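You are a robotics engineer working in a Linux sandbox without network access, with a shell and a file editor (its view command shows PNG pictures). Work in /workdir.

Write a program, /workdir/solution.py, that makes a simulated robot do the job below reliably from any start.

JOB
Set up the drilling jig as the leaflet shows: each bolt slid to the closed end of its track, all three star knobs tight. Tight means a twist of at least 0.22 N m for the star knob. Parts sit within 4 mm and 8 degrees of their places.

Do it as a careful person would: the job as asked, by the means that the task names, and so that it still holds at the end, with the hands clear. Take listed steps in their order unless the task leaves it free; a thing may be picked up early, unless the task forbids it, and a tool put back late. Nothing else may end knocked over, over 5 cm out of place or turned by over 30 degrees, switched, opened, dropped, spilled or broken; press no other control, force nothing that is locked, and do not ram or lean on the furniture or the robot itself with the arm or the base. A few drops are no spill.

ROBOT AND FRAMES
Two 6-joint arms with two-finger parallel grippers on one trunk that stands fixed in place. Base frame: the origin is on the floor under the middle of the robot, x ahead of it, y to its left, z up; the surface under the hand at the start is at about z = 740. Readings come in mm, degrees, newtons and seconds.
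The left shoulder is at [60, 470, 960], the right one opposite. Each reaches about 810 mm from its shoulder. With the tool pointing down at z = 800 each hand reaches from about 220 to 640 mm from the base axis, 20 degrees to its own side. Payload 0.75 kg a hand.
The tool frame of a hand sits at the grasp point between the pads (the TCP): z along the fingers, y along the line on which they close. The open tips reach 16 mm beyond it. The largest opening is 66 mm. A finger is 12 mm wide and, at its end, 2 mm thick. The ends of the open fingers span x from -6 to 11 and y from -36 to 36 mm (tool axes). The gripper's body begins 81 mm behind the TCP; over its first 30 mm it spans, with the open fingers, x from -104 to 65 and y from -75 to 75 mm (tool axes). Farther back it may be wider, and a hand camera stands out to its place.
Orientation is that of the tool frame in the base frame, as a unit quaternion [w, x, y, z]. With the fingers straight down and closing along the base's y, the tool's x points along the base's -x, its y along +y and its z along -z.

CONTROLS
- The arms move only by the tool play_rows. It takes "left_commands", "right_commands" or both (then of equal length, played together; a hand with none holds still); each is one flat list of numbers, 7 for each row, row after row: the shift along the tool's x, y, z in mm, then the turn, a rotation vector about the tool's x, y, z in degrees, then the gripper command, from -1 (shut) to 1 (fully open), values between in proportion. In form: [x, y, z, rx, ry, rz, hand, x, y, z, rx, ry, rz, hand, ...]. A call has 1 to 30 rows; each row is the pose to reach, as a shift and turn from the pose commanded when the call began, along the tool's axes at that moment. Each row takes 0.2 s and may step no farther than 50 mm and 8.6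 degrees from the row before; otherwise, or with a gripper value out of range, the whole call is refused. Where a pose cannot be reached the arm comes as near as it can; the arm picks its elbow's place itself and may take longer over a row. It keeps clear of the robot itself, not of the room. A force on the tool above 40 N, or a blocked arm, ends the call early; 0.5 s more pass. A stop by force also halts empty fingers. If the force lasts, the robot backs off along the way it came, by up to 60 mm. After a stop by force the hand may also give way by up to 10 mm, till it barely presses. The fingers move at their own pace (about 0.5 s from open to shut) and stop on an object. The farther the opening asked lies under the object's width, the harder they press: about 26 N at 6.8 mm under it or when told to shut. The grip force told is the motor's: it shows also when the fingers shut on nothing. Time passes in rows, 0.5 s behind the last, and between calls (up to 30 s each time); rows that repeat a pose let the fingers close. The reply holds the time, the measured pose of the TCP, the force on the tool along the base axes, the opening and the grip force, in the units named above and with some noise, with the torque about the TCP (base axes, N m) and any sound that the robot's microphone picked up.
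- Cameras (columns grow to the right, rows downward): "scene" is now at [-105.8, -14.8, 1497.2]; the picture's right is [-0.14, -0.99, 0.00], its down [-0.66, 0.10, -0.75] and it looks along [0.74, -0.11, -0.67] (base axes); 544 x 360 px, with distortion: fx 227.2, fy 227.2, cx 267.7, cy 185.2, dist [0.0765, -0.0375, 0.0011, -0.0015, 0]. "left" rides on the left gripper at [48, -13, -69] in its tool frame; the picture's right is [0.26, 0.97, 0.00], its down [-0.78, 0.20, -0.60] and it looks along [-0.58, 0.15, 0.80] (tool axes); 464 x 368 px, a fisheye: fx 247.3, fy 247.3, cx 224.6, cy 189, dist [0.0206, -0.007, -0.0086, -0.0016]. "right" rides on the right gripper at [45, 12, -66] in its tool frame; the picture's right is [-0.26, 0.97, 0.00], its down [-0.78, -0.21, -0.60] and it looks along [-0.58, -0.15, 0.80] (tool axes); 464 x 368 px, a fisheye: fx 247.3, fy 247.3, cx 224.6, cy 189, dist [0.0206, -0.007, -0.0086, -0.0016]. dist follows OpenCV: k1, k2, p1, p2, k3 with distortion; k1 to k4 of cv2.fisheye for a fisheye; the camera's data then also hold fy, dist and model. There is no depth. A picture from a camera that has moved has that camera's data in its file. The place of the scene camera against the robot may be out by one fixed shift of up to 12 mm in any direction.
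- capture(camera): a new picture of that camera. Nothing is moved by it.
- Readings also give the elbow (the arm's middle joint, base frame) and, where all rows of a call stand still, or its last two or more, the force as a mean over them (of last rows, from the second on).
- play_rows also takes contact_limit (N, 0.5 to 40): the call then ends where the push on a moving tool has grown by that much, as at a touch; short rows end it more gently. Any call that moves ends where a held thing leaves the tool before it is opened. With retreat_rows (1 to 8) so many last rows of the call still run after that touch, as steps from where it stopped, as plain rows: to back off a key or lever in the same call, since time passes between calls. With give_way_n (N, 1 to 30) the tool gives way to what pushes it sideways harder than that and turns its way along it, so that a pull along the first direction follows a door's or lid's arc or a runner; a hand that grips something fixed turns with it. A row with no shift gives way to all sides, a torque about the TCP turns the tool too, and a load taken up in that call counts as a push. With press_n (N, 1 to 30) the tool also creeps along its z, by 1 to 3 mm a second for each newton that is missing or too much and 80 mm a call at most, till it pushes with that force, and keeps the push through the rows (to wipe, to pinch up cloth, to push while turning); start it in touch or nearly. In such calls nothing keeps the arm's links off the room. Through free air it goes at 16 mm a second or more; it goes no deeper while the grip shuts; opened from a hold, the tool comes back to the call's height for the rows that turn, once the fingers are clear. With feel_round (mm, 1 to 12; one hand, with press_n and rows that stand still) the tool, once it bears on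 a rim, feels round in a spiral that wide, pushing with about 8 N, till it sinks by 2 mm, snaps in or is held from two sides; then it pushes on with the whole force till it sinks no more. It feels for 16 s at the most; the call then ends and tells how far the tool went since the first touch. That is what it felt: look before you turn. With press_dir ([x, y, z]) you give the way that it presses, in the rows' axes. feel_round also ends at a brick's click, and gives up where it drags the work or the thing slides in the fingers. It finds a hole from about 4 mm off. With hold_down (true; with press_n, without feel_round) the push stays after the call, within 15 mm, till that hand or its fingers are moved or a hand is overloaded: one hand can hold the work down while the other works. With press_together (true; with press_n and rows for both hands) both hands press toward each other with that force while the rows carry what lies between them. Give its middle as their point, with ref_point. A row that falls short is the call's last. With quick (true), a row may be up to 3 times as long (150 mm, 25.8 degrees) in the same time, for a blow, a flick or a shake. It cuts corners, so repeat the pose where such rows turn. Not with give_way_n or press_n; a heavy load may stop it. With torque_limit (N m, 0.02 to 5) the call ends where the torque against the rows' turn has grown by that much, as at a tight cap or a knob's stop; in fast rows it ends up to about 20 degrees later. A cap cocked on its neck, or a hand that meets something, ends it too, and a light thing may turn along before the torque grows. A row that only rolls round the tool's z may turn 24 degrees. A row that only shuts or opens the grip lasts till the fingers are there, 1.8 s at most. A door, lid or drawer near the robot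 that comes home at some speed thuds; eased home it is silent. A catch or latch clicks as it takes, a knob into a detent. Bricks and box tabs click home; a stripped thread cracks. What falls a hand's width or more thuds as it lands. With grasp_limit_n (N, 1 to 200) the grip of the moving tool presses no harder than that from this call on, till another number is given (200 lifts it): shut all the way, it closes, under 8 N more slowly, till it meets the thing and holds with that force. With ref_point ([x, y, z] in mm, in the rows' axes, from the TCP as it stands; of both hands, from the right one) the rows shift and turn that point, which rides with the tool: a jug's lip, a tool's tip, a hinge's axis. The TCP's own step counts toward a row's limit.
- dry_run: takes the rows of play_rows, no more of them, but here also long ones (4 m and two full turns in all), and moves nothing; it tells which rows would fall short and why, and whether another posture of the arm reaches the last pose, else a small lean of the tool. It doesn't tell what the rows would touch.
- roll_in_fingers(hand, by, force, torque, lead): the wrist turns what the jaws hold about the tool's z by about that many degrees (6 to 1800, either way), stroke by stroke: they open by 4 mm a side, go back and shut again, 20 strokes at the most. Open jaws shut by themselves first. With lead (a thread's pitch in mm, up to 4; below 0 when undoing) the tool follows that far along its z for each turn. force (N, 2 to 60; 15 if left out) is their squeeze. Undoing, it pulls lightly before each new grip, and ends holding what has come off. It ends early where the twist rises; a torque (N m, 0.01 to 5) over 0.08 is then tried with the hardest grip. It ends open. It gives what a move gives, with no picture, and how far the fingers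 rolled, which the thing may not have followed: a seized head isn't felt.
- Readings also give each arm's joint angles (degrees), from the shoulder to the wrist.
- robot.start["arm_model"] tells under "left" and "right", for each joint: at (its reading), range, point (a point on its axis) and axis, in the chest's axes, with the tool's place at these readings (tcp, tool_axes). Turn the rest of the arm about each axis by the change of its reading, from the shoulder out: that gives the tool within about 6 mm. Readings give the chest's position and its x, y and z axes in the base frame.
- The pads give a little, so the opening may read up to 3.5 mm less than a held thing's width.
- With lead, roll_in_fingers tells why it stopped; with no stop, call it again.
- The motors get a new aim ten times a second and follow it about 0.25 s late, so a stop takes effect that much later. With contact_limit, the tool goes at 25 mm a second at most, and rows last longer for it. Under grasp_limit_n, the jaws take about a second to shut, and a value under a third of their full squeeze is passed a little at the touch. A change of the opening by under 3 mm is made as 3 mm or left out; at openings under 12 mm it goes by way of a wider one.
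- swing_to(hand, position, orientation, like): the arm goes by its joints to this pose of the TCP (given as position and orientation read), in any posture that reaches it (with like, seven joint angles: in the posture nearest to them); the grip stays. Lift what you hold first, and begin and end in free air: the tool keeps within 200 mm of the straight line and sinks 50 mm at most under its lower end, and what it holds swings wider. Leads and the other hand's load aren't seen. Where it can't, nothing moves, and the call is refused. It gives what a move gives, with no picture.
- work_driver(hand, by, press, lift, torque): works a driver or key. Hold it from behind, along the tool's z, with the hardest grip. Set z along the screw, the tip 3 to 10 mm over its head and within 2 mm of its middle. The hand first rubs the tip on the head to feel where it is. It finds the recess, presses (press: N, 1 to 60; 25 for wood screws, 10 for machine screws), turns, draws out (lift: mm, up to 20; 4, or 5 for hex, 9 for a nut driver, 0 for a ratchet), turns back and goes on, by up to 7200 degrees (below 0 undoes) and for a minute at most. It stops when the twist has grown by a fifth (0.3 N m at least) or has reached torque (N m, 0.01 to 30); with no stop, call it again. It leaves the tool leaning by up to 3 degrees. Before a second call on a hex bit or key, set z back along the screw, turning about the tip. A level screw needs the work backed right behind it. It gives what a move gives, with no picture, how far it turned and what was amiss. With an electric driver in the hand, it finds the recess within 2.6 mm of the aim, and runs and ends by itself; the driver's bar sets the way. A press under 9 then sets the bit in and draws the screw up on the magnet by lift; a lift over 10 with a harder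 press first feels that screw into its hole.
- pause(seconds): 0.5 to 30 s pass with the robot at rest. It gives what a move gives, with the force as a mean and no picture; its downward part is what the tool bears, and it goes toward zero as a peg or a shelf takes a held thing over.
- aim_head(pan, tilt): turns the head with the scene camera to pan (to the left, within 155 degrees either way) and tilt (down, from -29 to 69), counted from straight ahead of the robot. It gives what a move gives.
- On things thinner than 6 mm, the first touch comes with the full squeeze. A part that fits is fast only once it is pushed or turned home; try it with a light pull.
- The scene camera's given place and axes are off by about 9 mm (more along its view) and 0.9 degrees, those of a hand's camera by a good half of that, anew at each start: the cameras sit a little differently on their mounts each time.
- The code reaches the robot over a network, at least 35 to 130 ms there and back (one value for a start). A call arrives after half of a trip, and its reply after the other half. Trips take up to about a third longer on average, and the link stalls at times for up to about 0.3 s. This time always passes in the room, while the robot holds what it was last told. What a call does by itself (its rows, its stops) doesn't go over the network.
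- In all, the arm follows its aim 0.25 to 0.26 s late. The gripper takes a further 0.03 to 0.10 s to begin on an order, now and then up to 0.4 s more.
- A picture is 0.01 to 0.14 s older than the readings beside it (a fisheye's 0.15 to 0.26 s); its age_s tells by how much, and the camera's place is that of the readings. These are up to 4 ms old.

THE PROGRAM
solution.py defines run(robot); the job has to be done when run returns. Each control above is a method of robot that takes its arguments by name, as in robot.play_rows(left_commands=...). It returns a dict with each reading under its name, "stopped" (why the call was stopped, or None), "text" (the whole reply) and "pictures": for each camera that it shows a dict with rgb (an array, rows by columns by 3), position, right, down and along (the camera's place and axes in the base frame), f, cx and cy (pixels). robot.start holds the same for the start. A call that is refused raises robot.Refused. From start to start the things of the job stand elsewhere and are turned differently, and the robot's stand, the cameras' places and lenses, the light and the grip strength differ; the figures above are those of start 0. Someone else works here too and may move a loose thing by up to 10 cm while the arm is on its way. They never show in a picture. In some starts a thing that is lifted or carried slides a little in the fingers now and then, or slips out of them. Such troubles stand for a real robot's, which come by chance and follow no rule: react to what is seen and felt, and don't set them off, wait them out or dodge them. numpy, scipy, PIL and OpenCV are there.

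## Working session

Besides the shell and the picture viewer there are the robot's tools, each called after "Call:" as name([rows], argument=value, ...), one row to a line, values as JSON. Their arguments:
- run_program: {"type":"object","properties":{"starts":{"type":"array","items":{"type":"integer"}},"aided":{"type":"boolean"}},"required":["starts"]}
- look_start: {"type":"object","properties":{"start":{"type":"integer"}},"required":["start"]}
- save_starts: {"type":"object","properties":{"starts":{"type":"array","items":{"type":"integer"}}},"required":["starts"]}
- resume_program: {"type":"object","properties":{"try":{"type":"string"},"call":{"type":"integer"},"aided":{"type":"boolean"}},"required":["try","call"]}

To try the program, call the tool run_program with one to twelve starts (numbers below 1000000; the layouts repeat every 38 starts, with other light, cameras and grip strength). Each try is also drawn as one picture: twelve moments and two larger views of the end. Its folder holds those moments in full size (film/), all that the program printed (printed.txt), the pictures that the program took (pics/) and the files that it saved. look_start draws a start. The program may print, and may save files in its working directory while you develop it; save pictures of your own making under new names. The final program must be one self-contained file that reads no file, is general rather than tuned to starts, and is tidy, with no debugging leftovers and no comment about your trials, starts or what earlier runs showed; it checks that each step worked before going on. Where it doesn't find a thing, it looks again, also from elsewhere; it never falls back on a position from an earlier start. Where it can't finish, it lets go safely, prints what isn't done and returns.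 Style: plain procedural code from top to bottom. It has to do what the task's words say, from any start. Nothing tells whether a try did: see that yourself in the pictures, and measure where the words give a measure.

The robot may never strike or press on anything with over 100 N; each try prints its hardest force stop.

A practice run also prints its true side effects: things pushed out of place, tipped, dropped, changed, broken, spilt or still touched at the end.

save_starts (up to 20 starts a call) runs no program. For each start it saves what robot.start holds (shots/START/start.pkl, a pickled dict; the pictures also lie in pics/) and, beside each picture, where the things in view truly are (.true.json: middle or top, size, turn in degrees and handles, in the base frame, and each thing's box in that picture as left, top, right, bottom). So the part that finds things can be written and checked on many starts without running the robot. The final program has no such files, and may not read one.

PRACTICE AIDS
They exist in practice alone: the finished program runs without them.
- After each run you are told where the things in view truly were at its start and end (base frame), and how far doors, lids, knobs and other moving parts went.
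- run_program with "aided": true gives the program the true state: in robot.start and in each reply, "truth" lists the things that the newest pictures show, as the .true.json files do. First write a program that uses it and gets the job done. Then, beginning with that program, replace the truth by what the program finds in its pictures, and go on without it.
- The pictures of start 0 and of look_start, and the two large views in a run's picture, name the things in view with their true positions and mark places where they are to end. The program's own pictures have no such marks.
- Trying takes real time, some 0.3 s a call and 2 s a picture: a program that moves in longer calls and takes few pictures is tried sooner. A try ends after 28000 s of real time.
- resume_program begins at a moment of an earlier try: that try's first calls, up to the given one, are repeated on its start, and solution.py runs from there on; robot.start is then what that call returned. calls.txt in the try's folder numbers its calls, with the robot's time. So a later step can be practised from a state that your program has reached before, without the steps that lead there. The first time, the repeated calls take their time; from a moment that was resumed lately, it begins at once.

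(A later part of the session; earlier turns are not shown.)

```bash
cd /workdir && cat chk.py && cat > end047.txt <<'EOF'
truly, at the end (base frame, mm): jig base middle [381.0, 62.0, 753.0], turned 84.0 degrees; backing insert middle [425.0, 77.0, 760.0], turned -6.0 degrees; jig fence middle [334.0, 68.0, 782.0], turned 83.0 degrees; fence stop middle [361.0, 25.0, 792.0], turned 81.0 degrees; star knob middle [355.0, 27.0, 834.0], turned 135.0 degrees; star knob middle [325.0, 169.0, 802.0], turned -136.0 degrees; star knob middle [302.0, -29.0, 802.0], turned 137.0 degrees; knob board middle [515.0, 378.0, 744.0], turned -85.0 degrees; fence board middle [500.0, -220.0, 761.0], turned -90.0 degrees
truly, at the end (base frame, mm): jig base middle [437.0, -76.0, 752.0], turned 174.0 degrees; backing insert middle [422.0, -32.0, 759.0], turned 84.0 degrees; jig fence middle [432.0, -123.0, 781.0], turned 174.0 degrees; fence stop middle [474.0, -95.0, 791.0], turned 174.0 degrees; track bolt middle [474.0, -102.0, 810.0], turned 78.0 degrees; star knob middle [529.0, -154.0, 802.0], turned 17.0 degrees; star knob middle [330.0, -133.0, 800.0], turned 29.0 degrees; star knob middle [474.0, -102.0, 834.0], turned -44.0 degrees; fence board middle [550.0, -320.0, 761.0], turned -90.0 degrees; knob board middle [567.0, 249.0, 744.0], turned -91.0 degrees
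truly, at the end (base frame, mm): jig base middle [378.0, -43.0, 753.0], turned 88.0 degrees; backing insert middle [420.0, -24.0, 760.0], turned 88.0 degrees; jig fence middle [330.0, -42.0, 782.0], turned 88.0 degrees; fence stop middle [361.0, -83.0, 792.0], turned 86.0 degrees; track bolt middle [354.0, -83.0, 811.0], turned 172.0 degrees; star knob middle [307.0, -141.0, 802.0], turned -72.0 degrees; star knob middle [313.0, 59.0, 802.0], turned -67.0 degrees; star knob middle [354.0, -83.0, 834.0], turned -126.0 degrees; fence board middle [503.0, -375.0, 761.0], turned -92.0 degrees; knob board middle [515.0, 210.0, 744.0], turned -90.0 degrees
truly, at the end (base frame, mm): jig base middle [390.0, 78.0, 753.0], turned -115.0 degrees; backing insert middle [344.0, 78.0, 760.0], turned 65.0 degrees; jig fence middle [433.0, 58.0, 782.0], turned -116.0 degrees; fence stop middle [421.0, 107.0, 792.0], turned -116.0 degrees; star knob middle [409.0, -42.0, 802.0], turned 90.0 degrees; star knob middle [427.0, 105.0, 834.0], turned 23.0 degrees; star knob middle [494.0, 139.0, 802.0], turned -89.0 degrees; knob board middle [515.0, 360.0, 744.0], turned -90.0 degrees; fence board middle [500.0, -220.0, 761.0], turned -90.0 degrees
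truly, at the end (base frame, mm): jig base middle [412.0, -5.0, 753.0], turned 84.0 degrees; backing insert middle [455.0, 11.0, 761.0], turned 174.0 degrees; jig fence middle [364.0, 0.0, 781.0], turned 84.0 degrees; fence stop middle [391.0, -43.0, 791.0], turned 85.0 degrees; track bolt middle [385.0, -43.0, 810.0], turned 168.0 degrees; star knob middle [384.0, -43.0, 834.0], turned 48.0 degrees; star knob middle [354.0, 101.0, 802.0], turned 78.0 degrees; star knob middle [334.0, -98.0, 801.0], turned -134.0 degrees; fence board middle [550.0, -320.0, 761.0], turned -90.0 degrees; knob board middle [565.0, 260.0, 744.0], turned -90.0 degrees
truly, at the end (base frame, mm): jig base middle [419.0, -4.0, 753.0], turned -89.0 degrees; backing insert middle [377.0, -25.0, 760.0], turned 91.0 degrees; jig fence middle [467.0, -3.0, 782.0], turned -89.0 degrees; fence stop middle [434.0, 36.0, 792.0], turned -88.0 degrees; star knob middle [484.0, 98.0, 802.0], turned -69.0 degrees; star knob middle [489.0, -102.0, 802.0], turned 171.0 degrees; star knob middle [441.0, 36.0, 834.0], turned 172.0 degrees; fence board middle [550.0, -320.0, 761.0], turned -90.0 degrees; knob board middle [567.0, 261.0, 744.0], turned -90.0 degrees
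truly, at the end (base frame, mm): jig base middle [419.0, 85.0, 753.0], turned -129.0 degrees; backing insert middle [374.0, 96.0, 760.0], turned 141.0 degrees; jig fence middle [457.0, 56.0, 782.0], turned -129.0 degrees; fence stop middle [457.0, 107.0, 792.0], turned -131.0 degrees; star knob middle [535.0, 121.0, 802.0], turned -160.0 degrees; star knob middle [462.0, 103.0, 834.0], turned -105.0 degrees; star knob middle [410.0, -35.0, 802.0], turned 69.0 degrees; knob board middle [515.0, 360.0, 744.0], turned -90.0 degrees; fence board middle [490.0, -220.0, 761.0], turned -91.0 degrees
truly, at the end (base frame, mm): jig base middle [382.0, 124.0, 753.0], turned 73.0 degrees; backing insert middle [427.0, 131.0, 761.0], turned -17.0 degrees; jig fence middle [336.0, 139.0, 781.0], turned 73.0 degrees; fence stop middle [355.0, 92.0, 791.0], turned 72.0 degrees; star knob middle [287.0, 48.0, 801.0], turned 102.0 degrees; star knob middle [345.0, 239.0, 802.0], turned 39.0 degrees; star knob middle [347.0, 93.0, 834.0], turned 35.0 degrees; knob board middle [526.0, 333.0, 744.0], turned -99.0 degrees; fence board middle [500.0, -270.0, 761.0], turned -90.0 degrees
truly, at the end (base frame, mm): jig base middle [403.0, 85.0, 753.0], turned -114.0 degrees; backing insert middle [357.0, 83.0, 760.0], turned -24.0 degrees; jig fence middle [447.0, 66.0, 782.0], turned -114.0 degrees; fence stop middle [433.0, 115.0, 792.0], turned -115.0 degrees; star knob middle [505.0, 149.0, 802.0], turned 149.0 degrees; star knob middle [439.0, 113.0, 834.0], turned 110.0 degrees; star knob middle [424.0, -34.0, 802.0], turned 31.0 degrees; knob board middle [515.0, 360.0, 744.0], turned -90.0 degrees; fence board middle [500.0, -220.0, 761.0], turned -90.0 degrees
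truly, at the end (base frame, mm): jig base middle [435.0, 69.0, 753.0], turned -116.0 degrees; backing insert middle [389.0, 70.0, 760.0], turned 154.0 degrees; jig fence middle [478.0, 48.0, 782.0], turned -116.0 degrees; fence stop middle [467.0, 98.0, 792.0], turned -117.0 degrees; star knob middle [451.0, -50.0, 802.0], turned -3.0 degrees; star knob middle [540.0, 129.0, 802.0], turned 21.0 degrees; star knob middle [473.0, 95.0, 834.0], turned 146.0 degrees; knob board middle [564.0, 313.0, 744.0], turned -91.0 degrees; fence board middle [550.0, -270.0, 761.0], turned -90.0 degrees
truly, at the end (base frame, mm): jig base middle [394.0, -84.0, 753.0], turned -68.0 degrees; backing insert middle [362.0, -118.0, 760.0], turned 112.0 degrees; jig fence middle [439.0, -66.0, 782.0], turned -68.0 degrees; fence stop middle [395.0, -42.0, 792.0], turned -68.0 degrees; track bolt middle [401.0, -38.0, 811.0], turned 19.0 degrees; star knob middle [420.0, 35.0, 802.0], turned 106.0 degrees; star knob middle [495.0, -151.0, 802.0], turned 75.0 degrees; star knob middle [401.0, -38.0, 834.0], turned -100.0 degrees; fence board middle [502.0, -371.0, 761.0], turned -94.0 degrees; knob board middle [521.0, 211.0, 744.0], turned -94.0 degrees
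EOF
python chk.py < end047.txt; cp solution.py sol_047.py; cp -r src src_047; cat src/e_calibration.py; sed -n 1,120p src/f_survey.py
```

```text
import sys,re,glob,os,numpy as np
def parse(line):
    return [(m[0].strip(),np.array(eval(m[1])),float(m[2])) for m in re.findall(r'([a-z ]+) middle (\[[^\]]*\]), turned (-?[\d.]+)',line)]
def check(line):
    P=parse(line.split(':',1)[1]); b=[p for p in P if p[0]=='jig base'][0]
    out=[]
    for n,p,a in P:
        if 'board' in n or n=='jig base': continue
        t=np.radians(b[2]); d=p-b[1]
        out.append((n.split()[-1],round(d[0]*np.cos(t)+d[1]*np.sin(t)),round(-d[0]*np.sin(t)+d[1]*np.cos(t)),int(p[2]-740),int((a-b[2]+180)%360-180)))
    return out
if __name__=='__main__':
    for l in sys.stdin:
        if 'at the end' in l: print(check(l))
[('insert', 20, -42, 20, -90), ('fence', 1, 47, 42, -1), ('stop', -39, 16, 52, -3), ('knob', -38, 22, 94, 51), ('knob', 101, 67, 62, 140), ('knob', -99, 69, 62, 53)]
[('insert', 20, -42, 19, -90), ('fence', 0, 47, 41, 0), ('stop', -39, 15, 51, 0), ('bolt', -40, 22, 70, -96), ('knob', -100, 68, 62, -157), ('knob', 100, 68, 60, -145), ('knob', -40, 22, 94, 142)]
[('insert', 20, -41, 20, 0), ('fence', -1, 48, 42, 0), ('stop', -41, 16, 52, -2), ('bolt', -41, 23, 71, 84), ('knob', -100, 68, 62, -160), ('knob', 100, 69, 62, -155), ('knob', -41, 23, 94, 146)]
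[('insert', 19, -42, 20, -180), ('fence', 0, 47, 42, -1), ('stop', -39, 16, 52, -1), ('knob', 101, 68, 62, -155), ('knob', -40, 22, 94, 138), ('knob', -99, 68, 62, 26)]
[('insert', 20, -41, 21, 90), ('fence', 0, 48, 41, 0), ('stop', -40, 17, 51, 1), ('bolt', -41, 23, 70, 84), ('knob', -41, 24, 94, -36), ('knob', 99, 69, 62, -6), ('knob', -101, 68, 61, 142)]
[('insert', 20, -42, 20, -180), ('fence', 0, 48, 42, 0), ('stop', -40, 16, 52, 1), ('knob', -101, 67, 62, 20), ('knob', 99, 68, 62, -100), ('knob', -40, 23, 94, -99)]
[('insert', 20, -42, 20, -90), ('fence', -1, 48, 42, 0), ('stop', -41, 16, 52, -2), ('knob', -101, 67, 62, -31), ('knob', -41, 22, 94, 24), ('knob', 99, 69, 62, -162)]
[('insert', 20, -41, 21, -90), ('fence', 1, 48, 41, 0), ('stop', -38, 16, 51, -1), ('knob', -100, 69, 61, 29), ('knob', 99, 69, 62, -34), ('knob', -40, 24, 94, -38)]
[('insert', 21, -41, 20, 90), ('fence', -1, 48, 42, 0), ('stop', -40, 15, 52, -1), ('knob', -100, 67, 62, -97), ('knob', -40, 21, 94, -136), ('knob', 100, 68, 62, 145)]
[('insert', 19, -42, 20, -90), ('fence', 0, 48, 42, 0), ('stop', -40, 16, 52, -1), ('knob', 100, 67, 62, 113), ('knob', -100, 68, 62, 137), ('knob', -40, 23, 94, -98)]
[('insert', 20, -42, 20, -180), ('fence', 0, 48, 42, 0), ('stop', -39, 17, 52, 0), ('bolt', -40, 24, 71, 87), ('knob', -101, 69, 62, 174), ('knob', 100, 69, 62, 143), ('knob', -40, 24, 94, -32)]
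# ---------------------------------------------------------------- calibration

ATTITUDES = np.array([turn('z', toward) @ turn('y', -lean) @ turn('z', roll - toward) @ DOWN
                      for lean in (0, 15, 30, 45) for toward in range(0, 360 if lean else 1, 30)
                      for roll in range(0, 360, 15)])


def find_mount(arm):
    """Find where the hand's camera sits from the outline of the fingers in its picture."""
    s = SIDES[arm['side']]
    usual = shift(48, -12.5 * s, -68.5)
    u, _, v = np.linalg.svd([[0.256 * s, -0.7765, -0.5765], [0.967, 0.2065 * s, 0.152 * s], [0, -0.596, 0.803]])
    usual[:3, :3] = u @ v
    arm['mount'] = None
    view = dict(snap(arm), eye=np.eye(4))
    model = finger_shape(arm['width'], inv(usual))
    fit = max((refine([view], model, shift(*guess), [3, 3, 7, 0.3, 0.3, 0.3], (20, 15, 10, 6, 4, 3, 3), np.eye(4))
               for guess in lattice(span(4, 4), span(4, 4), span(15, 6))), key=lambda fit: fit['match'])
    arm['mount'] = usual @ inv(fit['pose'])
    return fit['match'] > 0.72


def viewpoints(arm, point, distance, floor):
    """Tool poses above a floor that show the point between the finger tips, with their strain."""
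    camera = spot(arm['mount'])
    seen = camera + distance * unit(np.array([12, 0, 16]) - camera)
    poses = ATTITUDES.copy()
    poses[:, :3, 3] = point - spot(ATTITUDES, *seen)
    cost = strain(arm, poses)
    lowest = apply(poses, gripper_points(FULL_WIDTH))[..., 2].min(1)
    good = np.isfinite(cost) & (lowest > floor)
    return poses[good], cost[good]


def look_over(cell):
    picture = cell['robot'].capture(camera='scene')['pictures']['scene']
    return develop(picture, given_place(picture))


def in_scene(view, model, middle, yaws):
    """Roughly where a large thing lies, in the scene camera's view."""
    poses = [flat(*middle[:2], yaw, middle[2]) for yaw in yaws]
    return search([view], model, poses, lattice(span(176, 8), span(256, 8), [0]), 6, [20, 20, 3, 0.5, 0.5, 8], 6,
                  (4, 3, 2, 1.5))


def solve_errors(cell):
    """Joint offsets and shoulder shifts of both arms that best explain all sightings of the base."""
    sides = list(SIDES)

    def residuals(x):
        errors, place = x[:18].reshape(2, 9), x[18:]
        misses = [weight @ gap(true_pose(side, errors[sides.index(side)], q) @ seen, flat(*place))
                  for side, q, seen, weight in cell['sightings']]
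        return np.r_[np.ravel(misses), (errors / np.repeat([2.5, 8], [6, 3])).ravel(), (place - cell['rough base']) / [25, 25, 3]]

    start = np.r_[np.ravel([cell[side]['errors'] for side in sides]), cell['rough base']]
    x = least_squares(residuals, start, loss='soft_l1', f_scale=2, max_nfev=30).x
    for side, errors in zip(sides, x[:18].reshape(2, 9)):
        cell[side]['errors'] = errors
    cell['base'] = flat(*x[-3:])


def sight_base(cell, arm, rough):
    """Look at the base and let the sighting correct the arm's model."""
    view = snap(arm)
    if rough:
        poses = [cell['base'] @ turn('z', flip + yaw) for flip in (0, 180) for yaw in span(9, 3)]
        fit = search([view], BASE, poses, lattice(span(84, 6), span(84, 6), span(30, 15)), 5,
                     [20, 20, 20, 5, 5, 5], 10, (20, 14, 10, 6, 4, 3, 2, 2))
    else:
        poses = [cell['base'] @ turn('z', yaw) for yaw in span(4, 2)]
        fit = search([view], BASE, poses, lattice(span(21, 3), span(21, 3), span(12, 6)), 3,
                     [10, 10, 10, 3, 3, 3], 5, (14, 10, 6, 4, 3, 2, 2))
    if fit['match'] < 0.55:
        return False
    if gap(cell['base'], fit['pose'])[5] ** 2 > 90 ** 2:
        cell['rough base'][2] += 180
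    doubt = inv(fit['information'] + 1e-3 * np.eye(6)) + np.diag(np.repeat([0.6, 0.2], 3) ** 2)
    cell['sightings'].append((arm['side'], view['q'], inv(view['tool']) @ fit['pose'], np.linalg.cholesky(inv(doubt)).T))
    solve_errors(cell)
    return True


def calibrate(cell, arm, count):
    """Sight the base from postures that differ as much as they can."""
    used = [q for side, q, *_ in cell['sightings'] if side == arm['side']]
    tried = list(used)
    for _ in range(count + 3):
        options = [viewpoints(arm, spot(cell['base'], z=BASE_TOP), distance, TABLE + 80) for distance in (175, 240)]
        poses, cost = (np.concatenate(column) for column in zip(*options))
        cost += 0.03 * np.maximum(apply(poses, gripper_points(FULL_WIDTH))[..., 0].max(1) - cell['base'][0, 3] - 60, 0)
        q = joints_for(arm, poses)
        if used:
            cost -= np.min([norm((q - old) / [20, 25, 30, 50, 30, 150], axis=1) for old in tried], 0)
        else:
            cost += np.abs(q[:, [3, 5]]).sum(1) / 60 + sum(norm(q - old, axis=1) < 25 for old in tried)
        travel(arm, poses[cost.argmin()], TABLE + 130, rest=2)
        tried.append(arm['q'])
        if sight_base(cell, arm, len(used) < 2):
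            used.append(arm['q'])
            count -= 1
            if not count:
                return
    raise Trouble('the base was not recognised')


# ---------------------------------------------------------------- what lies where

CELL, MAP_ORIGIN, MAP_SIZE = 2.0, np.array([100.0, -760.0]), (420, 760)
COUNTS = {'insert': 1, 'bolt': 3, 'fence': 1, 'knob': 3, 'stop': 1}
GRAIN = {'insert': 4.0, 'bolt': 2.0, 'fence': 4.0, 'knob': 3.0, 'stop': 3.5}
CONVINCING = {'insert': 0.36, 'bolt': 0.2, 'fence': 0.36, 'knob': 0.32, 'stop': 0.4}


def cells(points):
    return np.clip(np.round((points[..., :2] - MAP_ORIGIN) / CELL), 0, np.subtract(MAP_SIZE, 1)).astype(np.int32)


def height_at(heights, points):
    index = cells(np.asarray(points))
    return heights[index[..., 0], index[..., 1]]


def footprint(points):
    layer = np.zeros(MAP_SIZE, np.uint8)
    return cv2.fillConvexPoly(layer, cv2.convexHull(np.ascontiguousarray(cells(points)[:, ::-1])), 1) > 0


def widen(heights, radius):
    return cv2.dilate(heights, cv2.getStructuringElement(cv2.MORPH_ELLIPSE, (2 * int(radius / CELL) + 1,) * 2))


def height_map(cell, parts, with_base=True):
    """The height of the table, the fixtures, the base and some parts, seen from above."""
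    heights = np.full(MAP_SIZE, TABLE, np.float32)
    if with_base:
        sunk = [(box(x - 6, x + 6, -100, TRACK_END, 0, 0), 0.5) for x in (-TRACK_X, TRACK_X)]
        sunk += [(box(-x, x, -y, y, 0, 0) + [*POCKET, 0], POCKET_DEPTH) for x, y in ((48, 19), (27, 27))]
        for outline, depth in [(BASE['bodies'][0], 0)] + sunk:
            heights[footprint(apply(cell['base'], outline))] = TABLE + BASE_TOP - depth
    things = [(FIXTURES[name], pose) for name, pose in cell['fixtures'].items()]
    for model, pose in things + [(KINDS[part['kind']], part['pose']) for part in parts]:
        for body in model['bodies']:
            points = apply(pose, body)
            heights = np.maximum(heights, footprint(points) * np.float32(points[:, 2].max()))
    return heights


def others(cell, part=None):
    """The parts that lie about or are fitted, except one."""
    return [other for other in cell['parts'] if other is not part and other['state'] != 'held']


def fitted(cell, kind):
    return next((part for part in cell['parts'] if part['kind'] == kind and part['state'] == 'fitted'), None)


def on_base(cell, part):
    x, y, z = spot(inv(cell['base']), *centre(part))
    return abs(x) < 150 and abs(y) < 100 and z > BASE_TOP


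def gap_to_base(bases, part):
    """How far a part lies outside the base's outline, with the base at one pose or at many."""
    return (np.abs(apply(inv(bases) @ part['pose'], KINDS[part['kind']]['corners'])[..., :2]) - [150, 100]).max(-1).min(-1)


def screens_of(cell, but=None):
    """The solids of all parts but one, in the room's frame."""
    return [planes @ inv(part['pose']) for part in cell['parts'] if part is not but
            for planes in KINDS[part['kind']]['solids']]


def clearness(view, points, margin=10):
    """How well a view shows some points: 0 where they are hidden or outside it."""
    free = cv2.erode(view['free'], np.ones((2 * margin + 1,) * 2, np.uint8), borderValue=0)
    uv = np.clip(pixels(view, points), -1, 1000)
    return sample(free, uv[:, None])[:, 0] * (200 / norm(points - spot(view['eye']), axis=1)) ** 4


def corner_strength(view):
    du, dv = view['slopes']
    weight = cv2.erode(view['free'], np.ones((5, 5), np.uint8)) / ((du * du + dv * dv).sum(2) + 0.04 ** 2)
    a, b, c = (cv2.GaussianBlur(x.sum(2) * weight, (0, 0), 6) for x in (du * du, du * dv, dv * dv))
    return (a + c) / 2 - np.hypot((a - c) / 2, b)


def redness(view):
    return cv2.GaussianBlur(np.maximum(view['tone'][..., 2] - 0.55, 0) * view['free'], (0, 0), 10)


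def leads(cell, views, cue, count):
    """The places over the table where a cue is strongest."""
    points = lattice(np.arange(cell['edge'] + 25, 800, 5), span(580, 5), [TABLE + 20])
    points = points[height_at(height_map(cell, []), points) < TABLE + 60]
    weights = np.array([clearness(view, points) for view in views])
    values = np.array([sample(cue(view), pixels(view, points)[:, None])[:, 0] for view in views])
    strength = (weights * values).sum(0) / (weights.sum(0) + 0.15)
    found = []
    while len(found) < count and strength.max() > 0.02:
        found.append(points[strength.argmax()])
        strength[norm(points - found[-1], axis=1) < 28] = 0
    return found


def weigh(views, kind, pose, roughness=1.6):
    """Fit a part from a rough pose; its match is taken view by view, as views never quite agree.

    Any long edge resembles a lying bolt, so its head and tip have to show.
    """
    model, grain = KINDS[kind], GRAIN[kind] * (roughness if len(views) == 1 else 1)
    prior = belief(pose, model['middle'], [8, 8, 3, 8, 8, 15])
    pose = refine(views, model, pose, prior, (3 * grain, 2 * grain, grain + 1, 3))['pose']
    prior = belief(pose, model['middle'], [2] * 6)
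    fits = [refine([view], model, pose, prior, (4, 3, 2)) for view in views]
    match = np.mean([(fit['match'], fit['all round']) for fit in fits])
    if kind == 'bolt' and tilt(pose) > 45:
        ends = np.mean([refine([view], BOLT_ENDS, fit['pose'], 50 * prior, (2,))['match'] for view, fit in zip(views, fits)])
        match *= np.clip(4 * ends - 0.4, 0, 1)
    return {'kind': kind, 'pose': pose, 'state': 'loose', 'match': match}


def propped(ground, pose):
    """The pose of the insert if it rests there with one side on a board's edge."""
    around = lattice(span(24, 4), span(24, 4), [0])
    heights = height_at(ground, around + spot(pose))
```

View /workdir/runs/047_start3005/film.png

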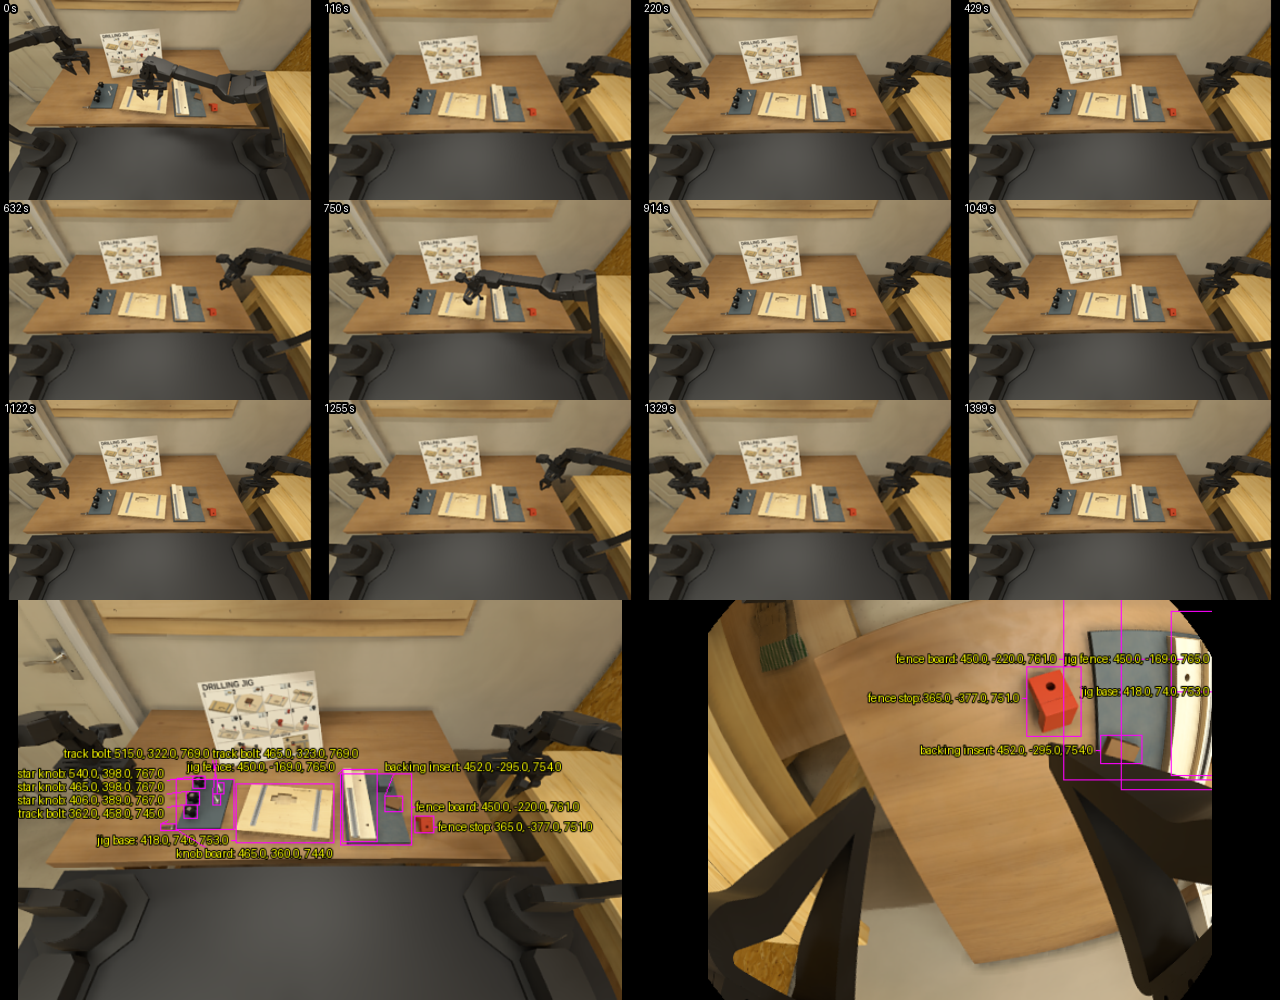

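```bash
cd /workdir && ls runs/047_start3005/pics | grep scene | head -12; cat runs/047_start3005/pics/$(ls runs/047_start3005/pics | grep scene.json | sed -n 2p); sed -n 1,210p src/c_vision.py; cat pv.py
```

```text
000_scene.json
000_scene.png
007_scene.json
007_scene.png
037_scene.json
037_scene.png
041_scene.json
041_scene.png
070_scene.json
070_scene.png
074_scene.json
074_scene.png
{"position": [-116.7, 0.2, 1479.8], "right": [0.0021, -1.0, 0.0], "down": [-0.7887, -0.0016, -0.6147], "along": [0.6147, 0.0013, -0.7887], "f": 227.1, "cx": 267.7, "cy": 185.2, "fy": 227.1, "dist": [0.0765, -0.0375, 0.0011, -0.0015, 0], "model": "radial", "age_s": 0.028}# ---------------------------------------------------------------- pictures and fitting

CHANNELS = np.array([[1 / 3, 1 / 3, 1 / 3], [0.5, 0.5, -1], [1, -1, 0]], np.float32)


def given_place(picture):
    """The camera's pose as the robot reports it."""
    pose = shift(*picture['position'])
    u, _, v = np.linalg.svd(np.array([picture['right'], picture['down'], picture['along']]).T)
    pose[:3, :3] = u @ v
    return pose


def project(view, points):
    """Pixels of points given in the camera's frame."""
    x, y, z = np.moveaxis(points, -1, 0)
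    k = [float(c) for c in view['dist']]
    if view['model'] == 'fisheye':
        r = np.sqrt(x * x + y * y) + 1e-6
        angle = np.minimum(np.arctan2(r, z), 1.35)
        a2 = angle * angle
        scale = angle * (1 + a2 * (k[0] + a2 * (k[1] + a2 * (k[2] + a2 * k[3])))) / r
        u, v = x * scale, y * scale
    else:
        a, b = x / z, y / z
        r2 = np.minimum(a * a + b * b, 3)
        scale = 1 + r2 * (k[0] + r2 * (k[1] + r2 * k[4]))
        u = a * scale + 2 * k[2] * a * b + k[3] * (r2 + 2 * a * a)
        v = b * scale + k[2] * (r2 + 2 * b * b) + 2 * k[3] * a * b
    return np.stack([view['f'] * u + view['cx'], view['fy'] * v + view['cy']], -1)


def pixels(view, points):
    return project(view, apply(inv(view['eye']), points))


def sample(image, uv):
    return cv2.remap(image, np.ascontiguousarray(uv, np.float32), None, cv2.INTER_LINEAR)


def develop(picture, eye):
    """A view: the picture with its camera's pose, its brightness, yellow and red, their slopes, and where glare hides edges."""
    view = {key: picture[key] for key in ('rgb', 'f', 'fy', 'cx', 'cy', 'dist', 'model')}
    image = cv2.GaussianBlur(picture['rgb'].astype(np.float32), (0, 0), 0.7)
    level = 8 * (cv2.GaussianBlur(image, (0, 0), 3) + 25)
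    view['slopes'] = [cv2.Sobel(image, cv2.CV_32F, a, 1 - a) / level @ CHANNELS.T for a in (1, 0)]
    view['tone'] = np.log(image + 25) @ CHANNELS.T
    view['legible'] = np.where(cv2.erode(picture['rgb'][..., 1], np.ones((3, 3), np.uint8)) > 246, 0.2, 1).astype(np.float32)
    view['eye'] = eye
    view['free'] = np.zeros(image.shape[:2], np.float32)
    view['free'][2:-2, 2:-2] = 1
    if view['model'] == 'fisheye':
        v, u = np.indices(image.shape[:2])
        view['free'][np.hypot(u - view['cx'], v - view['cy']) > 248] = 0
    return view


def mask_fingers(view, mount, width):
    outline = np.array([[-45, 12, -100], [-26, 6, -50], [-2, -0.6, 16.8], [10.5, -0.6, 16.8], [17, 14, -15],
                        [24, 45, -42], [40, 130, -70], [-45, 130, -100]], float)
    dense = np.concatenate([np.linspace(a, b, 12) for a, b in zip(outline, np.roll(outline, -1, 0))])
    for s in (-1, 1):
        uv = project(view, apply(inv(mount), (dense + [0, width / 2, 0]) * [1, s, 1]))
        cv2.fillPoly(view['free'], [np.round(uv).astype(np.int32)], 0)


def blocked(points, rays, length, solids):
    """Whether the rays from the points run through one of the solids within that length."""
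    hit = np.zeros(len(points), bool)
    for planes in solids:
        rate = rays @ planes[:, :3].T
        reach = -(points @ planes[:, :3].T + planes[:, 3] + 0.25) / np.where(np.abs(rate) < 1e-9, 1e-9, rate)
        enter = np.where(rate <= -1e-9, reach, 0).max(1)
        hit |= np.maximum(enter, 0) < np.minimum(np.where(rate > -1e-9, reach, 1e9).min(1), length)
    return hit


def showing(view, model, pose, screens=()):
    """The edge points of a shape that a camera can see: place, direction across, tint and length."""
    eye = spot(inv(pose) @ view['eye'])
    facing = np.einsum('mfk,mk->mf', model['faces'], eye - model['at'])
    crease = (facing > 0).all(1)
    sharp = (model['faces'][:, 0] * model['faces'][:, 1]).sum(1) < 0.5
    keep = np.nonzero(~(facing < 0).all(1) & (~crease | sharp))[0]
    at, crease, plain = model['at'][keep], crease[keep], ~model['faces'][keep].any((1, 2))
    far = norm(eye - at, axis=1)
    rays = (eye - at) / far[:, None]
    crease |= ~plain & blocked(at, -rays, 1e3, model['solids'])
    across = np.cross(model['along'][keep], rays)
    length = norm(across, axis=1) * view['f'] / far
    across = unit(across) * np.where((across * model['inward'][keep]).sum(1) < 0, -1, 1)[:, None]
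    weight = np.minimum(length / 4, 1.5) * np.where(crease, model['creases'], 1)
    seen = (weight > 0) & ~blocked(at, rays, far, model['solids'] + [planes @ pose for planes in screens])
    return at[seen], across[seen], (model['tint'][keep] * ~crease[:, None])[seen], weight[seen]


def trace(view, uv, normals, tints, reach):
    """For each point, how far along its normal the likeliest edge lies, and how clear that edge is."""
    steps = span(np.ceil(2 * reach) / 2 + 0.5, 0.5)
    probes = uv[:, None] + steps[:, None] * normals[:, None]
    du, dv = (sample(slope, probes) for slope in view['slopes'])
    nu, nv = normals[:, 0, None, None], normals[:, 1, None, None]
    over, along, signed = du * nu + dv * nv, dv * nu - du * nv, tints.any(1)[:, None]
    rise = np.where(signed, (over * tints[:, None]).sum(2), norm(over, axis=2))
    skew = np.where(signed, np.abs((along * tints[:, None]).sum(2)), norm(along, axis=2))
    strength = np.maximum(rise - 1.2 * skew, 0) * (sample(view['free'], probes) > 0.5)
    peak = (rise[:, 1:-1] >= rise[:, :-2]) & (rise[:, 1:-1] > rise[:, 2:])
    merit = peak * (strength / (strength + 0.06))[:, 1:-1] * np.exp(-(steps[1:-1] / reach) ** 2)
    row, k = np.arange(len(uv)), merit.argmax(1) + 1
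    a, b, c = rise[row, k - 1], rise[row, k], rise[row, k + 1]
    offset = steps[k] + 0.5 * np.clip(0.5 * (a - c) / np.minimum(a - 2 * b + c, -1e-9), -0.5, 0.5)
    found = (strength[row, k] * (merit.max(1) > 0)) ** 2
    return offset, found / (found + 0.025 ** 2)


def refine(views, model, pose, spread, reaches=(8, 5, 3, 2, 2), expected=None, screens=()):
    """Fit a shape to the edges in some views.

    The pose is believed to lie within spread (mm and degrees along its own axes) of the expected one.
    The result holds the pose, the fit's information and the share of the edges that was found, on the
    whole, in the worst parts of the outline, and of the edges across its x and y.
    """
    expected = pose if expected is None else expected
    prior = np.diag(1 / np.square(spread)) if np.ndim(spread) == 1 else spread
    for reach in reaches:
        rows = [np.zeros((0, 10))]
        for view in views:
            at, across, tints, weight = showing(view, model, pose, screens)
            camera = inv(view['eye']) @ pose
            uv = project(view, apply(camera, at))
            free = sample(view['free'], uv[None])[0] > 0.9 if len(at) else []
            if not np.any(free):
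                continue
            at, across, tints, uv = at[free], across[free], tints[free], uv[free]
            weight = weight[free] * sample(view['legible'], uv[None])[0]
            rates = np.stack([project(view, apply(camera, at + 0.05 * e)) - uv for e in np.eye(3)], 1) / 0.05
            sight = unit(at - spot(inv(camera)))
            tangent = unit(np.einsum('mk,mku->mu', np.cross(across, sight), rates))
            normals = tangent[:, ::-1] * [1, -1]
            pull = np.einsum('mku,mu->mk', rates, normals)
            sign = np.sign((pull * across).sum(1))[:, None]
            offset, clear = trace(view, uv, normals * sign, tints, reach)
            bearing = np.arctan2(*(uv - uv.mean(0)).T)
            rows.append(np.c_[pull * sign, np.radians(np.cross(at, pull * sign)), offset, clear, weight, bearing])
        rows = np.concatenate(rows)
        slope, (offset, clear, weight, bearing) = rows[:, :6], rows[:, 6:].T
        step, home = np.zeros(6), gap(pose, expected)
        for scale in np.geomspace(reach / 2, max(0.35, reach / 8), 6):
            trust = weight * clear / (1 + ((slope @ step - offset) / scale) ** 2) / max(scale, 0.5) ** 2 / 8
            information = slope.T @ (slope * trust[:, None])
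            step = np.linalg.solve(information + prior, slope.T @ (trust * offset) + prior @ home)
        pose = pose @ nudge(step)
    found, order = weight * clear * np.exp(-(slope @ step - offset) ** 2), np.argsort(bearing)
    sector = (7.999 * np.cumsum(weight[order]) / (weight.sum() + 1e-9)).astype(int)
    shares = np.sort(np.bincount(sector, found[order], 8)) * 8 / (weight.sum() + 2)
    return {'pose': pose, 'information': information, 'found': found.sum(), 'match': shares.mean(), 'all round': shares[:3].mean(),
            'across': found @ slope[:, :2] ** 2 / (weight @ slope[:, :2] ** 2 + 4)}


def belief(pose, point, spread, frame=np.eye(4)):
    """How firmly a pose is believed, from the spread of one of its points and of its attitude along a frame's axes."""
    axes, lever = frame[:3, :3].T @ pose[:3, :3], np.radians(np.cross(np.eye(3), point)).T
    rates = np.block([[axes, axes @ lever], [np.zeros((3, 3)), axes]]) / np.array(spread, float)[:, None]
    return rates.T @ rates


def sweep(views, model, poses, shifts, width, count, screens=()):
    """Score each pose at each shift by the contrast across its edges; return the best few that differ."""
    scores = np.zeros((len(poses), len(shifts)))
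    for score, pose in zip(scores, poses):
        seen = np.zeros(len(shifts))
        total = 0.0
        for view in views:
            at, across, tints, weight = showing(view, model, pose, screens)
            if not len(at):
                continue
            chosen = np.searchsorted(np.cumsum(weight), (np.arange(48) + 0.5) / 48 * weight.sum())
            at, across, tints = at[chosen], across[chosen], tints[chosen].astype(np.float32)
            camera = inv(view['eye'])
            probes = apply(camera @ pose, np.r_[at + width * across, at - width * across]).astype(np.float32)
            uv = project(view, probes + (shifts @ camera[:3, :3].T).astype(np.float32)[:, None])
            tone, free = sample(view['tone'], uv), sample(view['free'], uv)
            step, free = tone[:, :48] - tone[:, 48:], free[:, :48] * free[:, 48:]
            rise = np.where(tints.any(1), np.einsum('smk,mk->sm', step, tints),
                            np.sqrt(np.einsum('smk,smk->sm', step, step)) - 0.04)
            score += (free * rise / (np.abs(rise) + 0.12)).sum(1)
            seen += free.sum(1)
            total += 48
        score /= np.maximum(seen, 0.5 * total + 1)
    best, origins = [], np.array([pose[:3, 3] for pose in poses])[:, None] + shifts
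    turns = np.array([pose[:3, :3].ravel() for pose in poses])
    for _ in range(count):
        p, s = np.unravel_index(scores.argmax(), scores.shape)
        best.append((scores[p, s], shift(*shifts[s]) @ poses[p]))
        alike = norm(turns - turns[p], axis=1) < 0.6
        scores[alike[:, None] & (norm(origins - origins[p, s], axis=2) < 3 * width)] = -1
    return best


def merit(fit):
    """How good a fit is; one that has slid along its long edges counts less."""
    return 0.75 * fit['match'] + 0.25 * fit['across'].min()


def search(views, model, poses, shifts, width, spread, count=4, reaches=(10, 6, 4, 3, 2, 2), screens=()):
    """The best fit of a shape that starts from one of many coarse guesses."""
    return max((refine(views, model, pose, spread, reaches, screens=screens)
                for _, pose in sweep(views, model, poses, shifts, width, count, screens)), key=merit)


# pv.py run first last [step cols scale] : the program's own pictures
import sys,glob,cv2,numpy as np,os
run=sys.argv[1]; files=sorted(glob.glob(f'runs/{run}/pics/*.png'))
if ',' in sys.argv[2]:
    ns=[int(x) for x in sys.argv[2].split(',') if x]; rest=sys.argv[3:]
    files=[f for f in files if int(os.path.basename(f).split('_')[0]) in ns]
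else:
    a,b,step=map(int,sys.argv[2:5]); rest=sys.argv[5:]
    files=[f for f in files if a<=int(os.path.basename(f).split('_')[0])<=b][::step]
cols=int(rest[0]) if rest else 4; sc=float(rest[1]) if len(rest)>1 else .7
ims=[]
for f in files:
    im=cv2.imread(f)
    if 'scene' not in f: im=im[::-1,::-1]
    im=cv2.resize(im,(int(464*sc),int(368*sc)),interpolation=cv2.INTER_AREA).copy(); cv2.putText(im,os.path.basename(f)[:-4],(2,12),0,.45,(0,255,0)); ims.append(im)
while len(ims)%cols: ims.append(ims[0]*0)
cv2.imwrite('tmp/a.png',np.vstack([np.hstack(ims[k:k+cols]) for k in range(0,len(ims),cols)]))
print(len(files))
```

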